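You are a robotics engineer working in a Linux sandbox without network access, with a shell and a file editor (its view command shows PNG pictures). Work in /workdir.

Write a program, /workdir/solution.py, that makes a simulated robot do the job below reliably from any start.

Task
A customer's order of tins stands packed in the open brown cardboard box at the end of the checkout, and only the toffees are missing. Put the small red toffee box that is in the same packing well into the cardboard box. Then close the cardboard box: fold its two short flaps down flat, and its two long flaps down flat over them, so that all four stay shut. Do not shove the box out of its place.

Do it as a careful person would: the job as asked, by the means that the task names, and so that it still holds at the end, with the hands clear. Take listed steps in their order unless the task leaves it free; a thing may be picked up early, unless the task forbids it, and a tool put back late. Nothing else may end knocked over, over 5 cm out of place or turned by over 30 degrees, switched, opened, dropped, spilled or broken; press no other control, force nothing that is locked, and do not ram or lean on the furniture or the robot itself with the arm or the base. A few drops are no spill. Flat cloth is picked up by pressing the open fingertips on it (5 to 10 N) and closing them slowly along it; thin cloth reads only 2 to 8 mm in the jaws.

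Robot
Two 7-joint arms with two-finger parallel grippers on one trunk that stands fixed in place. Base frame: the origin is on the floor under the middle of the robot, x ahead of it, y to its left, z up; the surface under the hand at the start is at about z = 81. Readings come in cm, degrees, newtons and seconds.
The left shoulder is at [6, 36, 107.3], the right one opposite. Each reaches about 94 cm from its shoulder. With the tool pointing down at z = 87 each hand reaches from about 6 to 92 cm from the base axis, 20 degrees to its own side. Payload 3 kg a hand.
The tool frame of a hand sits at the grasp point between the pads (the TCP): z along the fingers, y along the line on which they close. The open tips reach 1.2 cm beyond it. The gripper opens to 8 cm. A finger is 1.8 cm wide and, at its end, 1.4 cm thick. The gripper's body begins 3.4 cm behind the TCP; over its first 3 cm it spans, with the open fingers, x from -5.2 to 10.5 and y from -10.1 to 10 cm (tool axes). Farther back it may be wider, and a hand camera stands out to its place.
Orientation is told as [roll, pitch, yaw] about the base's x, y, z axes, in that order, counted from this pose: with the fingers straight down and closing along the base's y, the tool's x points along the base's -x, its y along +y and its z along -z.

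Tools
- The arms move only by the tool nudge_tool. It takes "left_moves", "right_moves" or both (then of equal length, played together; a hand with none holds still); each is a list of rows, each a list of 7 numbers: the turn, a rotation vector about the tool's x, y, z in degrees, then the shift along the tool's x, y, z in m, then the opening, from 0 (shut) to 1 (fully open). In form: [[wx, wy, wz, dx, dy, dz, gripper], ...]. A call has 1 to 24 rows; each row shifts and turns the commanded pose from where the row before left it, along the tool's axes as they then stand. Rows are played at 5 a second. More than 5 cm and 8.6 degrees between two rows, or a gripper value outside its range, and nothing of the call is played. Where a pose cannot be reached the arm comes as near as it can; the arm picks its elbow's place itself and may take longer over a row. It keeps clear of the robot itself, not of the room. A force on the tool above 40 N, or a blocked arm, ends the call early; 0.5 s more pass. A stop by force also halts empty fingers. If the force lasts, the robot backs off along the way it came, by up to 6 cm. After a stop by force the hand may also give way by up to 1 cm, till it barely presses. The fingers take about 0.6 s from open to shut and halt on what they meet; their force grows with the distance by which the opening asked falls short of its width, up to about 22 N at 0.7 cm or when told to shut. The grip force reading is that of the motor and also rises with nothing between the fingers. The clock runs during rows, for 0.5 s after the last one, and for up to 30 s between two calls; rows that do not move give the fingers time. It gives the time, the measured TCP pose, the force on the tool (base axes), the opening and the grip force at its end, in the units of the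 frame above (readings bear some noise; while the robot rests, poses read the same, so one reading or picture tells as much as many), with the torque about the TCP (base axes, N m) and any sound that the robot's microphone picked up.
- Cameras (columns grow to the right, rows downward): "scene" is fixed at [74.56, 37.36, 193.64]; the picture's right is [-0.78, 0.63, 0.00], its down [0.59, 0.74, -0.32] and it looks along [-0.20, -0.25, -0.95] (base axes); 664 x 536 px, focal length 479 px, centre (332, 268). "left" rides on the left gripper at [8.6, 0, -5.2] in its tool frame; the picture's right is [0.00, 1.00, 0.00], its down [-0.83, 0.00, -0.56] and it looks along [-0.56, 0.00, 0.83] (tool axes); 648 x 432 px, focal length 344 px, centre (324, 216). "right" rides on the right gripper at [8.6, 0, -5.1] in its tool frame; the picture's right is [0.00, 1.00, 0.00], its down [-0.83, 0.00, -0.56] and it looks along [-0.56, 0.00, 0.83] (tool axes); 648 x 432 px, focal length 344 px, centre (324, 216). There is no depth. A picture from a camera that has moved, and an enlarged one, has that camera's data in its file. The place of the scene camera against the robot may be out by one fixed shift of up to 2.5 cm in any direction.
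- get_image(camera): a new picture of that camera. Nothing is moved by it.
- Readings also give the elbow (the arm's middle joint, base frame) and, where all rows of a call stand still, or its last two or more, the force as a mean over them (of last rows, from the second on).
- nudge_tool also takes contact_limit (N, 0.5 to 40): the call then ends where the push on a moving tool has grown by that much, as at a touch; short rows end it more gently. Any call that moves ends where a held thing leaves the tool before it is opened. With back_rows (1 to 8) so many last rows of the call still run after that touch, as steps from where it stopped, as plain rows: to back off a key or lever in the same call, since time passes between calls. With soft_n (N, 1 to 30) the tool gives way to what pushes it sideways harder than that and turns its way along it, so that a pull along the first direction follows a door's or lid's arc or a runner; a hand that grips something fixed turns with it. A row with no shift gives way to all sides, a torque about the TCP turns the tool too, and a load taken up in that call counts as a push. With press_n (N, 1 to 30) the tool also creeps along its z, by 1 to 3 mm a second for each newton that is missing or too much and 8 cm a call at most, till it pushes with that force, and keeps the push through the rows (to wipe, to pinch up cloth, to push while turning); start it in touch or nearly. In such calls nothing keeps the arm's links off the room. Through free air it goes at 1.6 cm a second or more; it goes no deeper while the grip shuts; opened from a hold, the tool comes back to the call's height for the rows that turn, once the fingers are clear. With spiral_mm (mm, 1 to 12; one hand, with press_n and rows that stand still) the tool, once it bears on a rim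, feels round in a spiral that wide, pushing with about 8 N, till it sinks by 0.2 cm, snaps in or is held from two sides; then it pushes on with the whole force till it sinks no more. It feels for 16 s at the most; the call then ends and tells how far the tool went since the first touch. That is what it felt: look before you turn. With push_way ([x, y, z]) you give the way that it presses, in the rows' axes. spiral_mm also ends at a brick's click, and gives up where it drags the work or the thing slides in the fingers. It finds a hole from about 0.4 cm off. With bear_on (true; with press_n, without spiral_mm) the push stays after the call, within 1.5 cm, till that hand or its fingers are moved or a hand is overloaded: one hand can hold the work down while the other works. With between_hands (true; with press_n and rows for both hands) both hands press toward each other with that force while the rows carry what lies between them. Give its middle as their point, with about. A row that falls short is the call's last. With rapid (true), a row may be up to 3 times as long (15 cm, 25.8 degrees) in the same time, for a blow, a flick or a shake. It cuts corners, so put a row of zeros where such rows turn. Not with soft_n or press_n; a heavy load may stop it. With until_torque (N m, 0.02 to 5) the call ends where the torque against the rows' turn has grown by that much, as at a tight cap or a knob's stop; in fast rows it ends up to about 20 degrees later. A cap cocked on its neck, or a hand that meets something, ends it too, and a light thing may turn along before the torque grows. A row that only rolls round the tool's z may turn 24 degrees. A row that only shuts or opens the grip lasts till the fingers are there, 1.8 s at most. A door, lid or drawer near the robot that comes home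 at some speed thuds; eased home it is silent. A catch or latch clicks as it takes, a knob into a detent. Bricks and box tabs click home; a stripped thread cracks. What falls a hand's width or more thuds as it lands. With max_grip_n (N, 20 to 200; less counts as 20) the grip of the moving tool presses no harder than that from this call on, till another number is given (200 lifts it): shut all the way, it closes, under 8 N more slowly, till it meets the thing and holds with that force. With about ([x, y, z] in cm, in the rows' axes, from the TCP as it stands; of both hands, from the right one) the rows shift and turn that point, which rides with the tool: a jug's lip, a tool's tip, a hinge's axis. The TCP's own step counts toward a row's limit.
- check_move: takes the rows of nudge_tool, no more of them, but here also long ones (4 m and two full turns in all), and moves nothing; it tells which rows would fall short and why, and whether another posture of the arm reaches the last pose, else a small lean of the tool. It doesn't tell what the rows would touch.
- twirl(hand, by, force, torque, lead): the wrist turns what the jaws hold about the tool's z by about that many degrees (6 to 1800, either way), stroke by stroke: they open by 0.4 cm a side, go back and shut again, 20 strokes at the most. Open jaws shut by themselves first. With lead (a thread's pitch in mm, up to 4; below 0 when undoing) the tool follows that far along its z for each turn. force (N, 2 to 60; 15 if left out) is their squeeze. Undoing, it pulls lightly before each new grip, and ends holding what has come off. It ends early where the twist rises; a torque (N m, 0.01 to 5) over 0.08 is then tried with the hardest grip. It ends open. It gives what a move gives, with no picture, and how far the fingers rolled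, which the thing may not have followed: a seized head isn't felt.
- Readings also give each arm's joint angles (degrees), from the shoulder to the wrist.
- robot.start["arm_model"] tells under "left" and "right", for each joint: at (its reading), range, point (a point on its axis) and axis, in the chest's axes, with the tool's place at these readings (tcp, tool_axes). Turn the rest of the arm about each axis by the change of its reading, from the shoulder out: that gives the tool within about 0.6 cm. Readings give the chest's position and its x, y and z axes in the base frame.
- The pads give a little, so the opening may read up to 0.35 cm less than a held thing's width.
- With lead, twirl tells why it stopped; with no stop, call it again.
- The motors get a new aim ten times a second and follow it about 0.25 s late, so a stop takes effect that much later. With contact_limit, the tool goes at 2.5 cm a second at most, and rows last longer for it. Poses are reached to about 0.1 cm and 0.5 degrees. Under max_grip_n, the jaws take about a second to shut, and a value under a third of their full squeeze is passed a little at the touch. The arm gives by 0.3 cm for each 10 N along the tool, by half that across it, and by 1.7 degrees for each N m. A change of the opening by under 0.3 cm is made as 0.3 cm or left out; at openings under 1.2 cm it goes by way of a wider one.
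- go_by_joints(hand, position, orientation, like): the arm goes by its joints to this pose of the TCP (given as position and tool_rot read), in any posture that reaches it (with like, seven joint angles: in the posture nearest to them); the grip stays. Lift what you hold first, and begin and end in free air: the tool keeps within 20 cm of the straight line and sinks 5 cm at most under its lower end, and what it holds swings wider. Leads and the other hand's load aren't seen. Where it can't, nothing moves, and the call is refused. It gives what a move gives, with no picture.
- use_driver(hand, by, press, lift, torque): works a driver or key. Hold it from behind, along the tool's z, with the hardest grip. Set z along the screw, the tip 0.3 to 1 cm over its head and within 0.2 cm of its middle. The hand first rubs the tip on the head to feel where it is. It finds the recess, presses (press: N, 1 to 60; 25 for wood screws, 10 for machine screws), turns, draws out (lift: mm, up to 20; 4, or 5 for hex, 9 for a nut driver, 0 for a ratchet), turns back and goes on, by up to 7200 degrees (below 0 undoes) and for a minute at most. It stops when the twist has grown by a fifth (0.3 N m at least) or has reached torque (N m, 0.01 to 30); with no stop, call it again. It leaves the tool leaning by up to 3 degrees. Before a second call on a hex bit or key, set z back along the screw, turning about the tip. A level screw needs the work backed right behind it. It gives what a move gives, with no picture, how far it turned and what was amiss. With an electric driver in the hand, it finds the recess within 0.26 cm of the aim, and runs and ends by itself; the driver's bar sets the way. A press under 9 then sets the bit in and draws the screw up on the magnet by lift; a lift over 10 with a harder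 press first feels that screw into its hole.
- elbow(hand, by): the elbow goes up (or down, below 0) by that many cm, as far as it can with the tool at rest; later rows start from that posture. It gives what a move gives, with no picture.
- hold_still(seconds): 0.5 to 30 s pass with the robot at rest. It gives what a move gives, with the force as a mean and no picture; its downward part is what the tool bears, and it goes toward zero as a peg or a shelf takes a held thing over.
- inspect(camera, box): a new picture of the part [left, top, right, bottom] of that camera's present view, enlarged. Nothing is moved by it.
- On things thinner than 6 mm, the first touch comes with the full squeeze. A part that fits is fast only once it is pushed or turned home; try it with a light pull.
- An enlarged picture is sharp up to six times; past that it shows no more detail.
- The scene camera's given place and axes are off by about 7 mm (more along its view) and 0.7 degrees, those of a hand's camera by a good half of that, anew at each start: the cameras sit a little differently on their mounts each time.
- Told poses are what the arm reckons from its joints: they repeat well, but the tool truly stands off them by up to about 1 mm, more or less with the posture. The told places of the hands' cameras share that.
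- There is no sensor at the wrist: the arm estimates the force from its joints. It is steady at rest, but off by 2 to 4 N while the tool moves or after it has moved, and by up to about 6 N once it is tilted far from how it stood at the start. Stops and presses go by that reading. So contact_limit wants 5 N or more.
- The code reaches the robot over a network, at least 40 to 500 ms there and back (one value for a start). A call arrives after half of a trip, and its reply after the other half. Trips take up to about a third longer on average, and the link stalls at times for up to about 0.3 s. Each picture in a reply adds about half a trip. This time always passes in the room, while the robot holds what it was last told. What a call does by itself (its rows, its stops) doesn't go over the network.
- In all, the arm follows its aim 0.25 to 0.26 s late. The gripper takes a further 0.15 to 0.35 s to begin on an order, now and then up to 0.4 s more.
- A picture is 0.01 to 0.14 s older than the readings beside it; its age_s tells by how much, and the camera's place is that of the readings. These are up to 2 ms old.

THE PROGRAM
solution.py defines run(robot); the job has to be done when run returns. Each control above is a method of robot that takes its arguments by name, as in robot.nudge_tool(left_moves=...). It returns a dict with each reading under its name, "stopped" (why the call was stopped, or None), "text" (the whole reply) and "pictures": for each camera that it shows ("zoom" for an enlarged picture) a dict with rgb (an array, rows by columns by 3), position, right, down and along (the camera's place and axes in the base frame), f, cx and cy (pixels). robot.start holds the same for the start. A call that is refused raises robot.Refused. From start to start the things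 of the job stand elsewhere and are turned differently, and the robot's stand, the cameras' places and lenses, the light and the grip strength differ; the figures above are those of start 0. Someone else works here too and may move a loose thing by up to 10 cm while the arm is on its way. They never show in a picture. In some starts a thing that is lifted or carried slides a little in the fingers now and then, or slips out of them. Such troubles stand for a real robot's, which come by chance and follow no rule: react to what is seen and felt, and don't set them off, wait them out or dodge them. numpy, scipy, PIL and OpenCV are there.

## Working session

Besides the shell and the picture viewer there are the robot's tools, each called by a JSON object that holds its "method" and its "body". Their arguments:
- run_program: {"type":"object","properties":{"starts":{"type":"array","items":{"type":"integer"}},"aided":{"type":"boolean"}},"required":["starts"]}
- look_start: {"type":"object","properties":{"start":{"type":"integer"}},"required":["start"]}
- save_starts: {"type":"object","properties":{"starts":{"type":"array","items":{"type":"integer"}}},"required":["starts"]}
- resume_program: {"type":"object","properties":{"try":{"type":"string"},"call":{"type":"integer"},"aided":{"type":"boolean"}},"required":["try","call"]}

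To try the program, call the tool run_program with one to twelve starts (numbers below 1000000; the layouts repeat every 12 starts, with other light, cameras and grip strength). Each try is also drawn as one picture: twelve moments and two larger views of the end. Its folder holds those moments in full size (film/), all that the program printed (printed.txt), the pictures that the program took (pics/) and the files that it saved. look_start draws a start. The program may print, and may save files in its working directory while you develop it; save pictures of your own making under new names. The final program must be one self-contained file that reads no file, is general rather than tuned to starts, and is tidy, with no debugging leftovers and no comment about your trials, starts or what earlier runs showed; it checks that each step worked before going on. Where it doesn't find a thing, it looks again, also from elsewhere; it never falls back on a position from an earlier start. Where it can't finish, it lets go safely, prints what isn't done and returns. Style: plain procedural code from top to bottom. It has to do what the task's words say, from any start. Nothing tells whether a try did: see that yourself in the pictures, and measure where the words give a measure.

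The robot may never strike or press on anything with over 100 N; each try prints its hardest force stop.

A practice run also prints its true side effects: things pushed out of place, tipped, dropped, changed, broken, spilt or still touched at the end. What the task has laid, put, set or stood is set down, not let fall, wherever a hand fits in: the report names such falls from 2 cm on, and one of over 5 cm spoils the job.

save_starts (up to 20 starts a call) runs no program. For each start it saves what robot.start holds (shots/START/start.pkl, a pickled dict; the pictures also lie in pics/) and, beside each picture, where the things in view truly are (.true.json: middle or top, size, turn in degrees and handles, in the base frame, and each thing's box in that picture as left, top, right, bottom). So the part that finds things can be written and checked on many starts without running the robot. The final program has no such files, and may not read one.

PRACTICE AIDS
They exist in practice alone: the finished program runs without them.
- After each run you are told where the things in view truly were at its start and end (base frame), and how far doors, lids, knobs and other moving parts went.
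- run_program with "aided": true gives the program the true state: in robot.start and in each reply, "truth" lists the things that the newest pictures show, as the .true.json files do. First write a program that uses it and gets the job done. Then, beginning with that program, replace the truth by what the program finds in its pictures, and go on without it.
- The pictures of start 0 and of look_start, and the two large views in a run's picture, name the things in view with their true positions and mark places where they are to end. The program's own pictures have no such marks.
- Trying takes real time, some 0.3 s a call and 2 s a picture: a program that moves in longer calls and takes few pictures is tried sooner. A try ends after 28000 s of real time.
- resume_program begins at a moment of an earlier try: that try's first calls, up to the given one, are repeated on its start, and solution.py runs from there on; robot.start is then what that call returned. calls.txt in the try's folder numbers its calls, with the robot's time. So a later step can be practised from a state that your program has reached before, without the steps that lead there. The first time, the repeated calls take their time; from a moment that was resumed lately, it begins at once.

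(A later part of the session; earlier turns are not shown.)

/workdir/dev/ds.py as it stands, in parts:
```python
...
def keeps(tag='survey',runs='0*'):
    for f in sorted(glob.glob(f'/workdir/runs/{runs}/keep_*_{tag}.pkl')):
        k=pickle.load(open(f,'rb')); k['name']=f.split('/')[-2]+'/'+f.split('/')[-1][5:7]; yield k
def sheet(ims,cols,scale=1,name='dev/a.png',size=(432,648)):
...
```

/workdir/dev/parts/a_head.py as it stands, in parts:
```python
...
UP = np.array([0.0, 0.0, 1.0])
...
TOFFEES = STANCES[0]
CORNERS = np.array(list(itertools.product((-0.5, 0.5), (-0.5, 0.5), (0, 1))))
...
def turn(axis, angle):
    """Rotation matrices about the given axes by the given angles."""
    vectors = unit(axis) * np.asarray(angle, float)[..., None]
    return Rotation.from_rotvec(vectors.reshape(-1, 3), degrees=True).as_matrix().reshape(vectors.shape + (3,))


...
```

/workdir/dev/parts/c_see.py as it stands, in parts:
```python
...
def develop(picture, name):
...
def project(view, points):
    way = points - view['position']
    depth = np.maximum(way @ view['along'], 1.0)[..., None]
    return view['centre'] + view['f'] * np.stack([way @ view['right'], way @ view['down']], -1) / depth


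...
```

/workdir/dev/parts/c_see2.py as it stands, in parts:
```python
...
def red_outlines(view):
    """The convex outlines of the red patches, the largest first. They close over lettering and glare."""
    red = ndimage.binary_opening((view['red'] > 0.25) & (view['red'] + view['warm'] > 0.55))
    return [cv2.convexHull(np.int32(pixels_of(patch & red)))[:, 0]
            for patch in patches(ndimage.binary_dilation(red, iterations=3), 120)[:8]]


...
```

```bash
cd /workdir/dev/parts; cat c_see.py c_see2.py c_truth.py
```

```text
# ---------------------------------------------------------------- seeing

def photograph(job, name):
    """A new picture with its camera's data and two maps: how much warmer and how much redder than grey each pixel is."""
    return develop(job['robot'].get_image(camera=name)['pictures'][name], name)


def develop(picture, name):
    light = np.log(cv2.GaussianBlur(picture['rgb'].astype(np.float32), (0, 0), 0.8) + 4)
    tints = light[..., :2] - light[..., 1:]
    grey = (np.abs(tints).max(-1) < 0.2) & (light[..., 1] > np.log(40)) & (light[..., 1] < np.log(235))
    tints = tints - (np.median(tints[grey], axis=0) if grey.mean() > 0.1 else 0)
    view = {key: np.array(picture[key], float) for key in ('position', 'right', 'down', 'along', 'f')}
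    return {**view, 'name': name, 'centre': np.array([picture['cx'], picture['cy']]) - 0.5,
            'tone': np.sqrt(cv2.GaussianBlur(picture['rgb'].astype(np.float32), (0, 0), 0.6)),
            'warm': tints.sum(-1), 'red': tints[..., 0] - tints[..., 1]}


def project(view, points):
    way = points - view['position']
    depth = np.maximum(way @ view['along'], 1.0)[..., None]
    return view['centre'] + view['f'] * np.stack([way @ view['right'], way @ view['down']], -1) / depth


def sight(view, pixels, height):
    """Where the lines of sight through the pixels meet the level at this height."""
    slopes = (np.asarray(pixels, float) - view['centre']) / view['f']
    rays = view['along'] + slopes[..., :1] * view['right'] + slopes[..., 1:] * view['down']
    return view['position'] + rays * (height - view['position'][2]) / np.minimum(rays[..., 2:], -1e-3)


def pixels_of(mask):
    return np.argwhere(mask)[:, ::-1]


def patches(mask, least):
    """The connected parts of a mask that have at least so many pixels, the largest first."""
    labels, _ = ndimage.label(mask)
    sizes = np.bincount(labels.ravel())[1:]
    return [labels == i + 1 for i in np.argsort(-sizes) if sizes[i] >= least]


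def shadow(view, faces):
    """The pixels that the faces cover."""
    mask = np.zeros(view['warm'].shape, np.uint8)
    for corners in np.round(project(view, faces) * 8).astype(np.int32):
        cv2.fillConvexPoly(mask, corners, 1, shift=3)
    return mask > 0


def sample(image, pixels):
    return cv2.remap(np.float32(image), np.float32(pixels), None, cv2.INTER_LINEAR, borderMode=cv2.BORDER_REPLICATE)


def find_edges(view, mask, covered, pixels, normals, reach):
    """For points on the rim of the covered pixels: how far along its normal each has a sharp edge with the mask inside it.

    Gives which points lie on the rim, which of these found an edge, and the distances.
    """
    steps = np.arange(-reach - 7, reach + 7.1, 0.5)
    sides = sample(covered, pixels[:, None] + np.array([-2.5, 2.5])[:, None] * normals[:, None])
    outward = np.sign(sides[:, 0] - sides[:, 1])
    on_rim = (np.abs(sides[:, 0] - sides[:, 1]) > 0.9) & ((pixels > 6) & (pixels < np.array(mask.shape[::-1]) - 7)).all(1)
    lines = pixels[:, None] + (outward[:, None] * steps)[..., None] * normals[:, None]
    inside = ndimage.uniform_filter1d(sample(mask, lines), 9)
    leaving = np.clip(inside[:, 4:-24] - inside[:, 22:-6], 0, 1)
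    colours = sample(view['tone'], lines)
    sharpness = np.linalg.norm(colours[:, 16:-12] - colours[:, 12:-16], axis=-1)
    strength = leaving * sharpness / (1 + (steps[14:-14] / reach) ** 2)
    return on_rim, on_rim & (strength.max(1) > 0.1), outward * steps[14:-14][strength.argmax(1)]


def fit_outline(views, masks, faces_of, guess, spread, reaches):
    """Adjust the numbers that place a thing's faces until its outline lies on the edges around each view's mask.

    The spread tells how far each number may be from its guess. Each camera may be a little out of place, too.
    Gives the numbers, the cameras' shifts, and the share of the outline that fits.
    """
    count = len(guess)
    spread = np.r_[spread, np.repeat([1.8 if view['name'] == 'scene' else 0.4 for view in views], 3)]
    first = np.r_[guess, np.zeros(3 * len(views))]
    share = np.linspace(0.08, 0.92, 10)[:, None, None, None]

    def outlines(numbers):
        faces = faces_of(numbers[:count])
        points = faces * share + np.roll(faces, 1, 1) * (1 - share)
        return np.array([project(view, points - shift) for view, shift in zip(views, numbers[count:].reshape(-1, 3))])

    numbers = first
    for reach in reaches:
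        pixels = outlines(numbers)
        normals = np.broadcast_to(unit((pixels[:, -1:] - pixels[:, :1])[..., ::-1] * [1, -1] + 1e-9), pixels.shape)
        on_rim, found, misses = np.concatenate([
            find_edges(view, mask, shadow(view, faces_of(numbers[:count]) - shift), p.reshape(-1, 2), n.reshape(-1, 2), reach)
            for view, mask, shift, p, n in zip(views, masks, numbers[count:].reshape(-1, 3), pixels, normals)], axis=1)
        found = found > 0
        slopes = np.stack([dot(outlines(numbers + nudge) - pixels, normals).ravel()[found] * 100 for nudge in np.diag(spread / 100)], 1)
        misses, change = misses[found], np.zeros(len(numbers))
        for tolerance in np.geomspace(reach, max(1, reach / 5), 5):
            weights = 0.04 / (1 + ((misses - slopes @ change) / tolerance) ** 2)
            change = np.linalg.solve(slopes.T * weights @ slopes + np.eye(len(numbers)),
                                     slopes.T * weights @ misses - (numbers - first) / spread)
        numbers = numbers + change * spread
    return numbers[:count], numbers[count:].reshape(-1, 3), (np.abs(misses - slopes @ change) < 2.5).sum() / max(on_rim.sum(), 20)


def carton_faces(carton):
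    faces = []
    for k, (_, _, height, half) in enumerate(SIDES):
        pivot, out, along = hinge(carton, k)
        for way, outside in ((-height * UP, CARD * out), (FLAP * flap_axes(out, carton[3 + k])[0], 0)):
            faces.append(pivot + outside + np.array([-half * along, half * along, half * along + way, way - half * along]))
    return np.array(faces + [np.vstack([faces[2 * NEAR][2:], faces[2 * FAR][2:]])])


def card_mask(view):
    """The largest patch of the colour of card, with what it encloses."""
    found = patches(ndimage.binary_opening((view['warm'] > 0.28) & (view['red'] < 0.15)), 2000)
    return ndimage.binary_fill_holes(found[0]) if found else np.zeros(view['warm'].shape, bool)


def guess_carton(view, mask):
    """A rough place for the open carton, from its outline as seen from above."""
    points = sight(view, pixels_of(mask), COUNTER + SIDES[NEAR][2] + FLAP)[:, :2]
    middle, (length, width), yaw = cv2.minAreaRect(points.astype(np.float32))
    return np.array([*middle, (yaw + 90 * (width > length) + 90) % 180 - 90, 0, 0, 0, 0])


def fit_carton(views, masks, guess):
    """Fit the carton, then try each flap at every angle: one that is far from its guess would go unnoticed."""
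    for again in (False, True):
        carton, shifts, share = fit_outline(views, masks, carton_faces, guess, [5, 5, 10, 10, 10, 10, 10], (30, 20, 10, 6, 4, 4))
        guess = carton
        for k in range(4):
            angles = np.r_[guess[3 + k], np.arange(SHUT, 61, 10)]
            wrong = [sum((shadow(view, carton_faces(with_flap(guess, k, angle)) - shift) != mask).sum()
                         for view, mask, shift in zip(views, masks, shifts)) for angle in angles]
            if min(wrong) < wrong[0] - 400:
                guess = with_flap(guess, k, angles[np.argmin(wrong)])
        if again or (guess == carton).all():
            return carton, shifts, share


def hidden_by(view, carton, point):
    """The pixels in which the carton would hide something at this point."""
    faces = carton_faces(carton)
    normals = np.cross(faces[:, 1] - faces[:, 0], faces[:, 2] - faces[:, 0])
    between = (dot(normals, view['position'] - faces[:, 0]) * dot(normals, point - faces[:, 0]))[:, 0] < 0
    ahead = ((faces - view['position']) @ view['along']).min(1) > 2
    return shadow(view, faces[between & ahead])


def in_carton(carton, point):
    local = (point[:2] - carton[:2]) @ turn(UP, carton[2])[:2, :2]
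    return bool((np.abs(local) < [SIDES[FAR][1], SIDES[LEFT][1]]).all())


def red_outlines(view):
    """The convex outlines of the red patches, the largest first. They close over lettering and glare."""
    red = ndimage.binary_opening((view['red'] > 0.25) & (view['red'] + view['warm'] > 0.55))
    return [cv2.convexHull(np.int32(pixels_of(patch & red)))[:, 0]
            for patch in patches(ndimage.binary_dilation(red, iterations=3), 120)[:8]]


def window(view, outlines, carton, point):
    """A small picture of the 30 cm around the point: 1 where it is red, 0 where it is not, and where neither is known."""
    scale = 96 * max((point - view['position']) @ view['along'], 10) / (30 * view['f'])
    corner = 47.5 - scale * project(view, point)
    red = np.zeros(view['red'].shape, np.float32)
    for outline in outlines:
        cv2.fillConvexPoly(red, outline, 1)
    layers = np.dstack([red, np.maximum(red, ~hidden_by(view, carton, point))])
    layers = cv2.warpAffine(layers, np.column_stack([np.eye(2) * scale, corner]), (96, 96))
    return {**view, 'f': view['f'] * scale, 'centre': view['centre'] * scale + corner, 'red': layers[..., 0], 'known': layers[..., 1]}


def match(windows, place, size, base):
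    """How well a box of this size, standing at [x, y, yaw], covers the red in the windows, from 0 to 1."""
    corners = np.r_[place[:2], base] + (CORNERS * size) @ turn(UP, place[2]).T
    both, either = 0.0, 1.0
    for view in windows:
        covered = np.zeros((96, 96), np.uint8)
        cv2.fillConvexPoly(covered, cv2.convexHull(np.int32(project(view, corners) * 16)), 255, cv2.LINE_AA, 4)
        covered = covered * view['known'] / 255
        both += np.minimum(covered, view['red']).sum()
        either += np.maximum(covered, view['red']).sum()
    return both / either


def find_toffees(views, carton):
    """The best fit of the toffee box, in any stance, to a red patch within reach; None if there is none."""
    outlines = [red_outlines(view) for view in views]
    seeds = []
    for view, own in zip(views, outlines):
        for outline in own:
            seed = sight(view, (outline.min(0) + outline.max(0)) / 2, COUNTER + 5)
            if seed[0] > 25 and np.hypot(seed[0], abs(seed[1]) - 15) < 95 and all(np.linalg.norm(seed - other) > 4 for other in seeds):
                seeds.append(seed)
    best = {'match': 0.5}
    for seed in seeds:
        windows = [window(view, own, carton, seed) for view, own in zip(views, outlines)]
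        base = FLOOR if in_carton(carton, seed) else COUNTER
        for size, yaw in itertools.product(STANCES, (0, 60, 120)):
            first = np.r_[seed[:2], yaw]
            if match(windows, first, size, base) < 0.15:
                continue
            fit = optimize.minimize(lambda place: -match(windows, place, size, base), first, method='Nelder-Mead',
                                    options={'initial_simplex': first + np.vstack([np.diag([2, 2, 25]), [-1, -1, -15]]),
                                             'xatol': 0.3, 'fatol': 0.003, 'maxfev': 100})
            if -fit.fun > best['match']:
                best = {'top': np.r_[fit.x[:2], base + size[2]], 'yaw': fit.x[2], 'size': size, 'match': -fit.fun}
    return best if 'top' in best else None
def see_carton(job):
    c, _ = true_state(job)
    job['carton'] = c
    R = turn(UP, c[2])
    job['tins'] = [(np.array([c[0], c[1], 87.1]) + R @ [13 * x, 8 * y, 0], R, TIN) for x in (-1, 1) for y in (-1, 1)]
def see_toffees(job):
    _, t = true_state(job)
    return dict(top=np.array([*t['centre'][:2], t['foot_top_z'][1]]), yaw=t['yaw'], size=TOFFEES, tilt=t['tilt'])
```

```bash
cd /workdir/dev/parts; cat d_plan.py e_job0.py z_dev.py
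```

```text
# ---------------------------------------------------------------- plans

def best_of(score, **arrays):
    best = int(np.argmax(score))
    return {'score': score[best], **{name: values[best] for name, values in arrays.items()}}


def way_down(arm, position, rotation, slant):
    """Paths from over the flaps down to the poses, leaning only where the height calls for it."""
    rises = np.linspace(1, 0, 15) * (COUNTER + 52 - position[:, 2:])
    positions = raised(arm, position, position[:, 2:] + rises) + np.minimum(rises, 26)[..., None] * slant
    rotations, lean = lean_to_reach(arm, positions, rotation[:, None])
    return positions, rotations, lean[:, -1] == 0


def held_balls(size, tilt):
    """Balls in tool axes that cover the toffee box, held with the tool tilted about the line of the pads."""
    radius = size[1] / 2
    x, z = grid(np.linspace(-1, 1, 3) * (size[0] / 2 - radius), np.linspace(BITE - radius, BITE - size[2] + radius, 4))
    centres = np.column_stack([x, 0 * x, z]) @ turn([0, 1, 0], tilt) @ DOWN
    return np.column_stack([centres, np.full(len(x), radius + 0.3)])


def away_from(carton, point):
    """The level direction from the nearest part of the carton to the point."""
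    axes = turn(UP, carton[2])
    local = (point - [carton[0], carton[1], point[2]]) @ axes
    half = np.array([SIDES[FAR][1], SIDES[LEFT][1], 0])
    return unit(axes @ (local - np.clip(local, -half, half) + 1e-6 * local))


def plan_pick(job, hand, toffees, tilt):
    """The roomiest way down to the toffee box. Next to a wall, the tool also cants away from it."""
    arm = job['arms'][hand]
    flip, cant, swivel = grid((0, 180), (0, -8, 8, -15, 15), (-60, -30, 0, 30, 60))
    rotation = turn(UP, toffees['yaw'] + flip) @ turn([1, 0, 0], cant) @ turn([0, 1, 0], tilt) @ DOWN
    position = np.tile(toffees['top'] - BITE * UP, (len(flip), 1))
    positions, rotations, upright = way_down(arm, position, rotation, 0.14 * away_from(job['carton'], toffees['top']))
    steps = positions.shape[1]
    extra = [finger_balls(8), held_balls(toffees['size'], tilt)]
    joints, room = rehearse(arm, positions, rotations, swivel, [obstacles(job)] * steps, [extra] * steps)
    room = np.where(upright, room, -np.inf)
    score = np.minimum(room, 3) + 0.05 * np.minimum(room, 6) - 0.04 * np.abs(cant) - 0.004 * np.abs(swivel) - 0.002 * np.abs(joints[:, 6] + 20)
    return best_of(score, room=room, joints=joints, positions=positions, rotations=rotations, cant=cant, swivel=swivel)


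def plan_set_down(job, hand, size, tilt, spots):
    """The roomiest way to stand the held box on one of the spots."""
    arm = job['arms'][hand]
    spot, yaw, swivel = grid(range(len(spots)), range(0, 360, 30), (-40, 0, 40))
    rotation = turn(UP, job['carton'][2] + yaw) @ turn([0, 1, 0], tilt) @ DOWN
    position = spots[spot.astype(int)] + (size[2] - BITE) * UP
    positions, rotations, upright = way_down(arm, position, rotation, 0)
    positions, rotations, swivel, spot = positions[upright], rotations[upright], swivel[upright], spot[upright]
    if not len(spot):
        return {'score': -np.inf, 'room': -np.inf}
    steps = positions.shape[1]
    extra = [finger_balls(5.5), held_balls(size, tilt)]
    joints, room = rehearse(arm, positions, rotations, swivel, [obstacles(job)] * steps, [extra] * steps)
    score = np.minimum(room, 3) + 0.1 * np.minimum(room, 6) - 0.002 * np.abs(swivel) - 0.001 * np.abs(joints[:, 6] + 20)
    return best_of(score, room=room, joints=joints, positions=positions, rotations=rotations)


def floor_spots(carton):
    x, y = grid((-6, -3, 0, 3), (-3, 0, 3))
    return np.array([carton[0], carton[1], FLOOR]) + np.column_stack([x, y, 0 * x]) @ turn(UP, carton[2]).T


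def plan_packing(job, toffees):
    """Choose the hand, its hold on the toffee box, and how far the near flap has to be out of the way."""
    options = []
    for aside in [job['carton'][3 + NEAR]] + [angle for angle in ASIDE if angle > job['carton'][3 + NEAR] + 8]:
        then = {**job, 'carton': with_flap(job['carton'], NEAR, aside)}
        for tilt, hand in itertools.product((0, -18, 18), HANDS):
            pick = plan_pick(then, hand, toffees, tilt)
            if pick['room'] > 0.5:
                down = plan_set_down(then, hand, toffees['size'], tilt, floor_spots(job['carton']))
                room = min(pick['room'], down['room'])
                options.append({'hand': hand, 'tilt': tilt, 'aside': aside, 'room': room, 'pick': pick,
                                'score': min(room, 3) - 0.03 * abs(pick['cant']) - 0.01 * aside})
                if room > 2.2 and not pick['cant']:
                    return options[-1]
        if any(option['room'] > 2.2 for option in options):
            break
    return max(options, key=lambda option: option['score'], default={'room': -np.inf})


def flap_touch(carton, k, angle, sense, offset, rotations):
    """TCP positions at which the open hand, astride the flap, turns it outward (sense 1) or inward (-1).

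    The hinder finger does the work: with its tip where it points at the flap's face, else with its pad on the edge.
    """
    pivot, out, along = hinge(carton, k)
    span, normal = flap_axes(out, angle)
    x, y, z = rotations[..., 0], rotations[..., 1], rotations[..., 2]
    push = sense * np.cross(z, along)
    overlap = 1.8
    on_edge = dot(z, sense * normal) < 0
    contact = pivot + offset[:, None] * along + np.where(on_edge, FLAP, FLAP - overlap) * span - sense * CARD * normal
    return contact + 4 * np.sign(dot(push, y)) * y - 0.9 * dot(push, x) * x - np.where(on_edge, TIP - overlap, TIP) * z


def plan_swing(job, hand, k, goal):
    """The roomiest way for this hand to push a flap round to the goal angle.

    The path has five poses on the way in, then the arc, which begins a little behind the flap, and five on the way out.
    """
    arm, carton = job['arms'][hand], job['carton']
    begin = carton[3 + k]
    sense = np.sign(goal - begin)
    _, out, along = hinge(carton, k)
    offset, roll, swivel = grid(np.linspace(-0.8, 0.8, 9) * SIDES[k][3], (-90, 90), (-35, 0, 35))
    upright = turn(UP, carton[2] + SIDES[k][0] + roll) @ DOWN
    angles = np.r_[begin - 8 * sense, np.linspace(begin, goal, int(abs(goal - begin) / 9) + 2)]
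    positions, rotations, wanted = [], [], []
    for angle in angles:
        # A flap that leans outward is scooped up from below, since a level push would only wedge it.
        wanted.append(turn(along, max(0, min(angle, begin) - 18) if sense < 0 else 0) @ upright)
        rotation = wanted[-1]
        for _ in range(4):
            rotation, _ = lean_to_reach(arm, flap_touch(carton, k, angle, sense, offset, rotation), wanted[-1])
        positions.append(flap_touch(carton, k, angle, sense, offset, rotation))
        rotations.append(rotation)
    entry = positions[0] - 4.5 * rotations[0][..., 2]
    way_in = raised(arm, entry, entry[:, 2:] + np.linspace(1, 0, 5) * (COUNTER + 49 - entry[:, 2:]))
    way_out = raised(arm, positions[-1], positions[-1][:, 2:] + np.linspace(0.2, 1, 5) * (COUNTER + 49 - positions[-1][:, 2:]))
    positions = np.concatenate([way_in, np.stack(positions, 1), way_out], 1)
    rotations = np.concatenate([lean_to_reach(arm, way_in[:, :4], wanted[0][:, None])[0], rotations[0][:, None],
                                np.stack(rotations, 1), lean_to_reach(arm, way_out, upright[:, None])[0]], 1)
    blocks = [obstacles(job, with_flap(carton, k, angle)) for angle in [begin] * 6 + list(angles[1:]) + [goal] * 5]
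    extras = [[finger_balls(8)]] * 5 + [[]] * (len(blocks) - 5)
    joints, room = rehearse(arm, positions, rotations, swivel, blocks, extras)
    lean = np.degrees(np.arccos(np.clip(-rotations[:, 5, 2, 2], -1, 1)))
    score = (np.minimum(room, 2.5) - 0.02 * lean - 0.04 * np.abs(offset) - 0.002 * np.abs(swivel)
             - 0.002 * np.abs(joints[:, 6] + 20))
    return {'hand': hand, **best_of(score, room=room, joints=joints, positions=positions, rotations=rotations,
                                    lean=lean, offset=offset, roll=roll, swivel=swivel,  # DEV
                                    )}


# ---------------------------------------------------------------- the job

def park(job):
    for hand in HANDS:
        bring(job, hand, PARKED)


def survey(job):
    """Park the arms and find the carton and its flaps anew."""
    park(job)
    job['pictures'] = {name: job['robot'].get_image(camera=name)['pictures'][name] for name in ('scene', *HANDS)}
    keep(job, 'survey', job['pictures'])  # DEV
    see_carton(job)
    note(job, 'survey')  # DEV


def best_swing(job, k, goal):
    return max((plan_swing(job, hand, k, goal) for hand in HANDS), key=lambda plan: plan['score'])


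def swing(job, k, goal, plan):
    """Push a flap round. A flap that is being shut is pressed on its stop; gives whether that was felt."""
    hand, positions, rotations = plan['hand'], plan['positions'], plan['rotations']
    note(job, f'swing {k} {goal}', None, brief(plan))  # DEV
    if plan['room'] < 0:
        raise Unfinished(f'no arm has room to push the {FLAP_NAMES[k]} flap')
    bring(job, hand, plan['joints'])
    note(job, ' at', hand, np.abs(joints_now(job, hand) - plan['joints']).max())  # DEV
    stopped = move(job, hand, positions[:5], rotations[:5])
    note(job, ' in', hand)  # DEV
    if goal == SHUT:
        stopped = (stopped or move(job, hand, positions[5:-6], rotations[5:-6], contact_limit=8)
                   or move(job, hand, [positions[-6], positions[-6] - UP], [rotations[-6]] * 2, step=0.2, contact_limit=7))
    else:
        stopped = stopped or move(job, hand, positions[5:-5], rotations[5:-5], contact_limit=8)
    short = tool_pose(job, hand)[0] - positions[-6]
    note(job, ' arc', hand, short)  # DEV
    if np.linalg.norm(short) < 1.5:
        if move(job, hand, positions[-5:], rotations[-5:]):
            raise Unfinished(f'the {hand} hand was stopped on its way up')
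    else:
        retrace(job, hand, positions[:-5], rotations[:-5])
    note(job, ' out', hand)  # DEV
    return bool(stopped) and np.linalg.norm(short) < 0.8


def bend_aside(job, k, angle):
    for _ in range(3):
        swing(job, k, angle, best_swing(job, k, angle))
        survey(job)
        if job['carton'][3 + k] > angle - 8:
            return
    raise Unfinished(f'the {FLAP_NAMES[k]} flap does not bend out of the way')


def fold(job, k):
    for _ in range(3):
        plan = best_swing(job, k, SHUT)
        side = LEFT if plan['hand'] == 'left' else RIGHT
        if plan['room'] < 0.8 and k == FAR and job['carton'][3 + side] < ASIDE[0] - 8:
            bend_aside(job, side, ASIDE[0])
            plan = best_swing(job, k, SHUT)
        felt = swing(job, k, SHUT, plan)
        survey(job)
        if job['carton'][3 + k] < -80:
            return
    raise Unfinished(f'the {FLAP_NAMES[k]} flap does not stay shut')


def look(job, hand, tag):
    keep(job, tag, {hand: job['robot'].get_image(camera=hand)['pictures'][hand]})


def pack(job):
    toffees = see_toffees(job)
    plan = plan_packing(job, toffees)
    note(job, 'pack', None, brief(plan), brief(plan['pick']))  # DEV
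    if plan['aside'] > job['carton'][3 + NEAR]:
        bend_aside(job, NEAR, plan['aside'])
    hand, tilt = plan['hand'], plan['tilt']
    toffees = see_toffees(job)
    pick = plan_pick(job, hand, toffees, tilt)
    down = plan_set_down(job, hand, toffees['size'], tilt, floor_spots(job['carton']))
    note(job, ' plans', None, brief(pick), brief(down))  # DEV
    bring(job, hand, pick['joints'])
    note(job, ' over', hand)  # DEV
    P, R = pick['positions'], pick['rotations']
    move(job, hand, P[:-4], R[:-4])
    look(job, hand, 'near')
    note(job, ' near', hand)  # DEV
    move(job, hand, P[-4:-1], R[-4:-1])
    look(job, hand, 'close')
    note(job, ' close', hand)  # DEV
    if np.linalg.norm(see_toffees(job)['top'] - toffees['top']) > 0.7:
        retrace(job, hand, P, R)
        return False
    move(job, hand, P[-1:], R[-1:], contact_limit=7)
    note(job, ' down', hand)  # DEV
    set_grip(job, hand, 0, max_grip_n=20)
    note(job, ' grip', hand)  # DEV
    if move(job, hand, P[::-1], R[::-1]) or job['reading'][hand + '_width'] < 2:
        note(job, ' LOST', hand, job['reading']['text'][-300:])  # DEV
        job['reading'] = job['robot'].hold_still(seconds=2)
        note(job, ' LOST', hand)  # DEV
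        raise Unfinished('lost')
    note(job, ' lifted', hand)  # DEV
    look(job, hand, 'held')
    travel(job, hand, down['joints'], [held_balls(toffees['size'], tilt)])
    note(job, ' carried', hand, np.abs(joints_now(job, hand) - down['joints']).max())  # DEV
    P, R = down['positions'], down['rotations']
    move(job, hand, P[:-1], R[:-1])
    note(job, ' in', hand)  # DEV
    move(job, hand, [P[-1], P[-1] - 1.5 * UP], [R[-1]] * 2, contact_limit=6)
    note(job, ' set', hand, tool_pose(job, hand)[0] - P[-1])  # DEV
    set_grip(job, hand, 5.5)
    move(job, hand, P[-4:-1][::-1], R[-4:-1][::-1])
    look(job, hand, 'placed')
    job['opening'][hand] = 1.0
    move(job, hand, P[:-4][::-1], R[:-4][::-1])
    note(job, ' out', hand)  # DEV
    return True


def run(robot):
    job = {'robot': robot, 'reading': robot.start, 'arms': {hand: arm_model(robot.start, hand) for hand in HANDS},
           'opening': {hand: 1.0 for hand in HANDS}, 'tins': [], 'bags': []}
    try:
        see_carton(job)
        survey(job)
        for _ in range(3):
            done = pack(job)
            survey(job)
            if done:
                break
        for k in (NEAR, FAR, RIGHT, LEFT):
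            fold(job, k)
        job['reading'] = robot.hold_still(seconds=2)
        note(job, 'end')  # DEV
    except Unfinished as why:
        print('Not done:', why)


# ---------------------------------------------------------------- DEV
import pickle
np.set_printoptions(precision=1, suppress=True, linewidth=200)
TRUTH = {}
def true_state(job):
    TRUTH.update({t['name']: t for t in job['reading'].get('truth', [])})
    T = TRUTH
    if 'cardboard box' not in T: return None, None
    b = T['cardboard box']; n = 'sixth cardboard box %s flap'
    try:
        d = np.array(T[n % 'right']['pivot']) - T[n % 'left']['pivot']
        c = np.array([*b['centre'][:2], np.degrees(np.arctan2(d[1], d[0]))] + [T[n % k]['now'] for k in ('left', 'right', 'front', 'back')])
    except KeyError:
        c = None
    return c, T.get('toffee box')
def note(job, tag, hand=None, *more):
    r = job['reading']; c, t = true_state(job)
    s = f"[{r['t']:.0f}] {tag}"
    if hand: s += f" {hand[0]} {np.array(r[hand + '_position'])} F{np.array(r[hand + '_wrist_force'])} w{r[hand + '_width']}"
    if c is not None and (c.round(0) != job.get('_c', 0)).any(): s += f" | C{c}"; job['_c'] = c.round(0)
    if t and (np.round(t['centre']) != job.get('_t', 0)).any(): s += f" T{t['centre']} y{t['yaw']} t{t['tilt']}"; job['_t'] = np.round(t['centre'])
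    if r['stopped']: s += ' STOP:' + r['stopped'][:60]
    for k in r:
        if 'sound' in k or 'heard' in k or 'short' in k: s += f' {k}={r[k]}'
    print(s, *more)
def brief(plan): return ' '.join(f"{k}={round(float(v), 1) if not isinstance(v, str) else v}" for k, v in plan.items() if not isinstance(v, dict) and np.ndim(v) == 0)
def keep(job, tag, pictures):
    job['_n'] = job.get('_n', 0) + 1
    c, t = true_state(job)
    pickle.dump({'tag': tag, 'pictures': pictures, 'carton': c, 'toffee': t, 'truth': dict(TRUTH), 'reading': {k: v for k, v in job['reading'].items() if k not in ('pictures', 'truth')},
                 'arm_model': job['robot'].start.get('arm_model')}, open(f"keep_{job['_n']:02d}_{tag}.pkl", 'wb'))
```

```bash
cd /workdir/dev; cat ds.py v5.py v2.py common.py; ls /workdir /workdir/runs; ls /workdir/runs/009_start40 /workdir/runs/009_start45; cat /workdir/runs/009_start45/calls.txt | head -40
```

```text
import glob,pickle,sys,time
sys.path.insert(0,'dev')
for f in ('a_head','b_arm','d_plan'): exec(open(f'/workdir/dev/parts/{f}.py').read())
np.set_printoptions(precision=2, suppress=True, linewidth=180)
def keeps(tag='survey',runs='0*'):
    for f in sorted(glob.glob(f'/workdir/runs/{runs}/keep_*_{tag}.pkl')):
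        k=pickle.load(open(f,'rb')); k['name']=f.split('/')[-2]+'/'+f.split('/')[-1][5:7]; yield k
def sheet(ims,cols,scale=1,name='dev/a.png',size=(432,648)):
    out=[]
    for im in ims:
        if im.ndim==2: im=np.dstack([im]*3)
        im=im.astype(np.uint8); s=min(size[0]/im.shape[0],size[1]/im.shape[1])
        im=cv2.resize(im,None,fx=s,fy=s,interpolation=cv2.INTER_AREA); c=np.zeros(size+(3,),np.uint8); c[:im.shape[0],:im.shape[1]]=im[:size[0],:size[1]]; out.append(c)
    while len(out)%cols: out.append(0*out[0])
    S=np.vstack([np.hstack(out[i:i+cols]) for i in range(0,len(out),cols)])
    cv2.imwrite(name,cv2.resize(S[...,::-1],None,fx=scale,fy=scale,interpolation=cv2.INTER_AREA))
exec(open('dev/ds.py').read()); exec(open('dev/parts/c_see.py').read()); exec(open('dev/parts/c_see2.py').read())
def err(t,T):
    if t is None: return 'NONE'
    return f"err {np.round(t['top'][:2]-T['centre'][:2],1)} yaw {(t['yaw']-T['yaw']+90)%180-90:.0f} h {t['size'][2]} m {t['match']:.2f}"
tag=sys.argv[1]
for k in keeps(tag,sys.argv[2] if len(sys.argv)>2 else '0*'):
    if tag=='survey' and (k['carton'][3]<0): continue
    views=[develop(p,n) for n,p in k['pictures'].items()]; c=k['carton']
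    if tag=='survey':
        masks=[card_mask(v) for v in views]; c,sh,share=fit_carton(views,masks,c)
        for v,s in zip(views,sh): v['position']+=s
    t0=time.time()
    print(k['name'],'in' if in_carton(c,np.array(k['toffee']['centre'])) else '  ',err(find_toffees(views,c),k['toffee']),'t %.1f'%(time.time()-t0),flush=True)
exec(open('dev/ds.py').read()); exec(open('dev/parts/c_see.py').read())
E=[]
for k in keeps(runs=sys.argv[1] if len(sys.argv)>1 else '0*'):
    t0=time.time()
    views=[develop(p,n) for n,p in k['pictures'].items()]; masks=[card_mask(v) for v in views]
    if k['name'].endswith('/01'): g=guess_carton(views[0],masks[0]); print('  guess',g[:3]-k['carton'][:3])
    else: g=np.r_[c[:3],k['carton'][3:]]
    c,sh,share=fit_carton(views,masks,g); E.append(c-k['carton'])
    print(k['name'],np.round(k['carton'][3:]),'err',np.round(c-k['carton'],1),'share %.2f t %.1f'%(share,time.time()-t0),np.round(sh[0],1),flush=True)
E=np.array(E); print(E.mean(0),E.std(0),np.abs(E).max(0))
import pickle, json, numpy as np
def load(i):
    s=pickle.load(open(f'/workdir/shots/{i}/start.pkl','rb'))
    th={}
    for c in ['scene','left','right']:
        for t in json.load(open(f'/workdir/shots/{i}/pics/000_{c}.true.json'))['things']: th[t['name']]=t
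    a=np.array(th['sixth cardboard box right flap']['pivot']); b=np.array(th['sixth cardboard box left flap']['pivot'])
    yaw=np.degrees(np.arctan2(*(a-b)[1::-1]))
    c=th['cardboard box']['centre']; t=th['toffee box']
    return s, np.array([c[0],c[1],yaw]), np.array([*t['centre'][:2],t['yaw']])
/workdir:
dev
pics
runs
shots
solution.py
start0

/workdir/runs:
002_start0
003_start0
004_start0
006_start0
006_start9
007_start9
008_start1
008_start5
008_start8
008_start9
009_start36
009_start37
009_start38
009_start39
009_start40
009_start41
009_start42
009_start43
009_start44
009_start45
009_start46
009_start47
/workdir/runs/009_start40:
calls.txt
film
film.png
keep_01_survey.pkl
keep_02_survey.pkl
keep_03_near.pkl
keep_04_close.pkl
keep_05_held.pkl
keep_06_placed.pkl
keep_07_survey.pkl
keep_08_survey.pkl
keep_09_survey.pkl
keep_10_survey.pkl
keep_11_survey.pkl
pics
printed.txt
solution.py

/workdir/runs/009_start45:
calls.txt
film
film.png
keep_01_survey.pkl
keep_02_survey.pkl
keep_03_near.pkl
keep_04_close.pkl
pics
printed.txt
solution.py
1 2.2 s go_by_joints
2 4.5 s go_by_joints
3 4.6 s get_image
4 4.8 s get_image
5 4.9 s get_image
6 14.9 s go_by_joints
7 16.5 s nudge_tool
8 23.4 s nudge_tool
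9 26.1 s nudge_tool
10 28.3 s go_by_joints
11 28.4 s get_image
12 28.6 s get_image
13 28.7 s get_image
14 32.2 s go_by_joints
15 36.0 s nudge_tool
16 36.1 s get_image
17 37.8 s nudge_tool
18 37.9 s get_image
19 39.8 s nudge_tool
20 43.4 s nudge_tool
21 48.6 s nudge_tool
22 51.2 s hold_still
```

```bash
cd /workdir; cat > dev/v6.py <<'EOF'
exec(open('dev/ds.py').read()); exec(open('dev/parts/c_see.py').read()); exec(open('dev/parts/c_see2.py').read())
k=next(keeps('survey',sys.argv[1]))
views=[develop(p,n) for n,p in k['pictures'].items()]
ims=[]
for v,p in zip(views,k['pictures'].values()):
    im=p['rgb'].copy()
    for o in red_outlines(v): cv2.polylines(im,[o],True,(0,255,0),1)
    u=project(v,np.array(k['toffee']['centre'])); cv2.circle(im,tuple(np.int32(u)),25,(255,255,0),1)
    ims.append(im)
for v in views: ims.append(np.clip(v['red']*300,0,255))
print(k['toffee'])
sheet(ims,3)
EOF
python dev/v6.py 009_start40
```

```text
{'name': 'toffee box', 'centre': [61.4, -20.3, 87.0], 'size': [8.0, 3.2, 12.0], 'yaw': -179.0, 'tilt': 0, 'foot_top_z': [81.0, 93.0]}
```

View /workdir/dev/a.png

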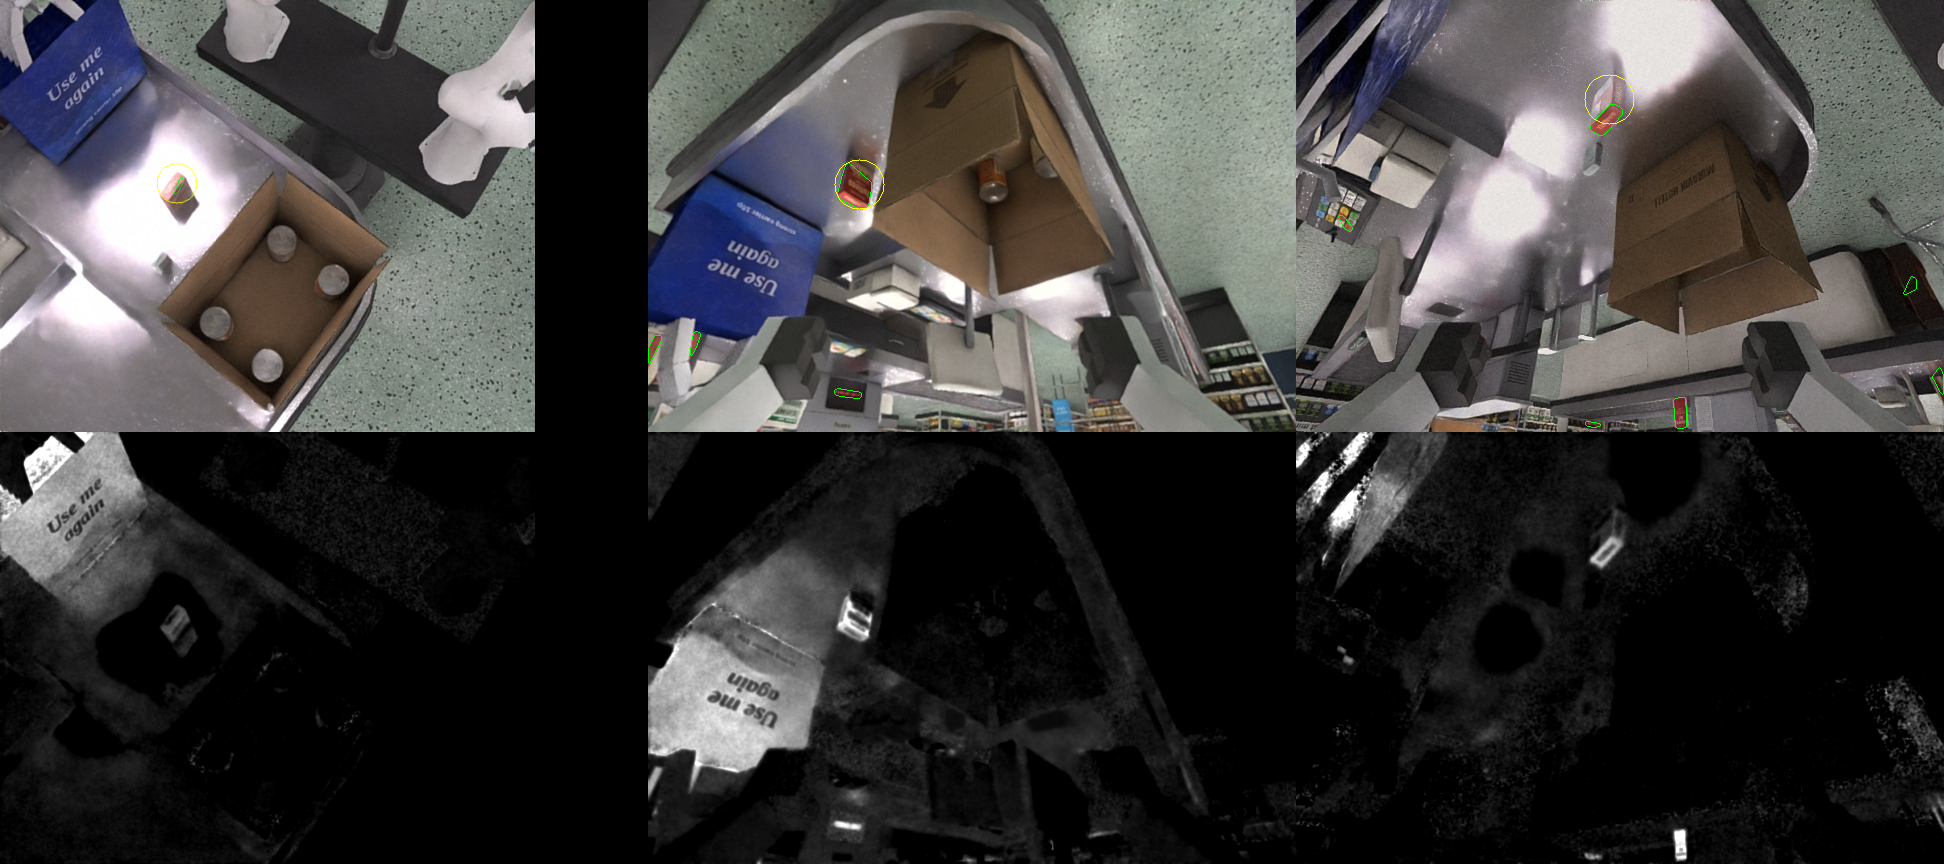

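```bash
cd /workdir; cat > dev/v7.py <<'EOF'
exec(open('dev/ds.py').read()); exec(open('dev/parts/c_see.py').read()); exec(open('dev/parts/c_see2.py').read())
ims=[]
for k in keeps('survey','00[89]*'):
    if not k['name'].endswith('/01'): continue
    for n,p in k['pictures'].items():
        v=develop(p,n); c=np.array(k['toffee']['centre'])
        scale=160*((c-v['position'])@v['along'])/(24*v['f']); corner=79.5-scale*project(v,c)
        M=np.column_stack([np.eye(2)*scale,corner])
        im=cv2.warpAffine(p['rgb'],M,(160,160),flags=cv2.INTER_CUBIC)
        for o in red_outlines(v): cv2.polylines(im,[np.int32(o*scale+corner)],True,(0,255,0),1)
        cv2.putText(im,k['name'][9:11]+n[0],(2,12),0,0.45,(255,255,0),1)
        ims.append(im)
sheet(ims,12,size=(160,160))
EOF
python dev/v7.py
```

```text
(no output)
```

View /workdir/dev/a.png

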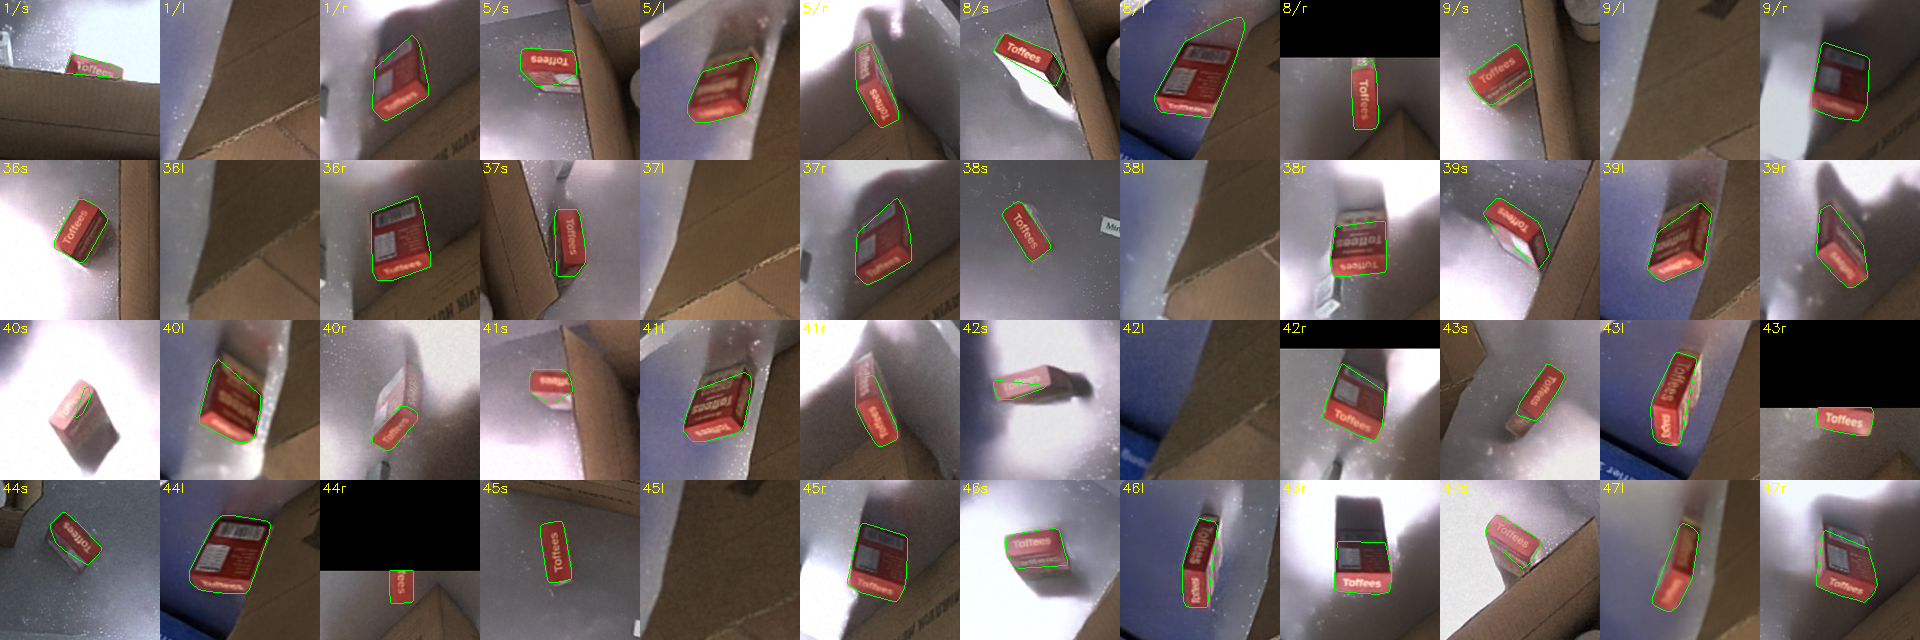

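```bash
cd /workdir; cat > dev/v7.py <<'EOF'
exec(open('dev/ds.py').read()); exec(open('dev/parts/c_see.py').read()); exec(open('dev/parts/c_see2.py').read())
ims=[]
for k in keeps('survey','00[89]*'):
    if not k['name'].endswith('/01'): continue
    for n,p in k['pictures'].items():
        v=develop(p,n); c=np.array(k['toffee']['centre'])
        scale=160*((c-v['position'])@v['along'])/(24*v['f']); corner=79.5-scale*project(v,c)
        M=np.column_stack([np.eye(2)*scale,corner])
        t0=(v['warm']+v['red'])/2; t1=(v['warm']-v['red'])/2
        s=cv2.warpAffine(t0-np.abs(t1),M,(160,160),flags=cv2.INTER_LINEAR)
        im=np.zeros((160,160,3),np.uint8)
        for th,col in ((0.0,(40,40,40)),(0.05,(0,0,200)),(0.1,(0,200,200)),(0.15,(0,200,0)),(0.2,(230,230,0)),(0.3,(255,0,0))): im[s>th]=col
        T=k['toffee']; cs=np.r_[T['centre'][:2],81]+(CORNERS*TOFFEES)@turn(UP,T['yaw']).T
        cv2.polylines(im,[cv2.convexHull(np.int32(project(v,cs)*scale+corner))],True,(255,255,255),1)
        cv2.putText(im,k['name'][9:11]+n[0],(2,12),0,0.45,(255,255,0),1)
        ims.append(im)
sheet(ims,12,size=(160,160))
EOF
python dev/v7.py
```

```text
(no output)
```

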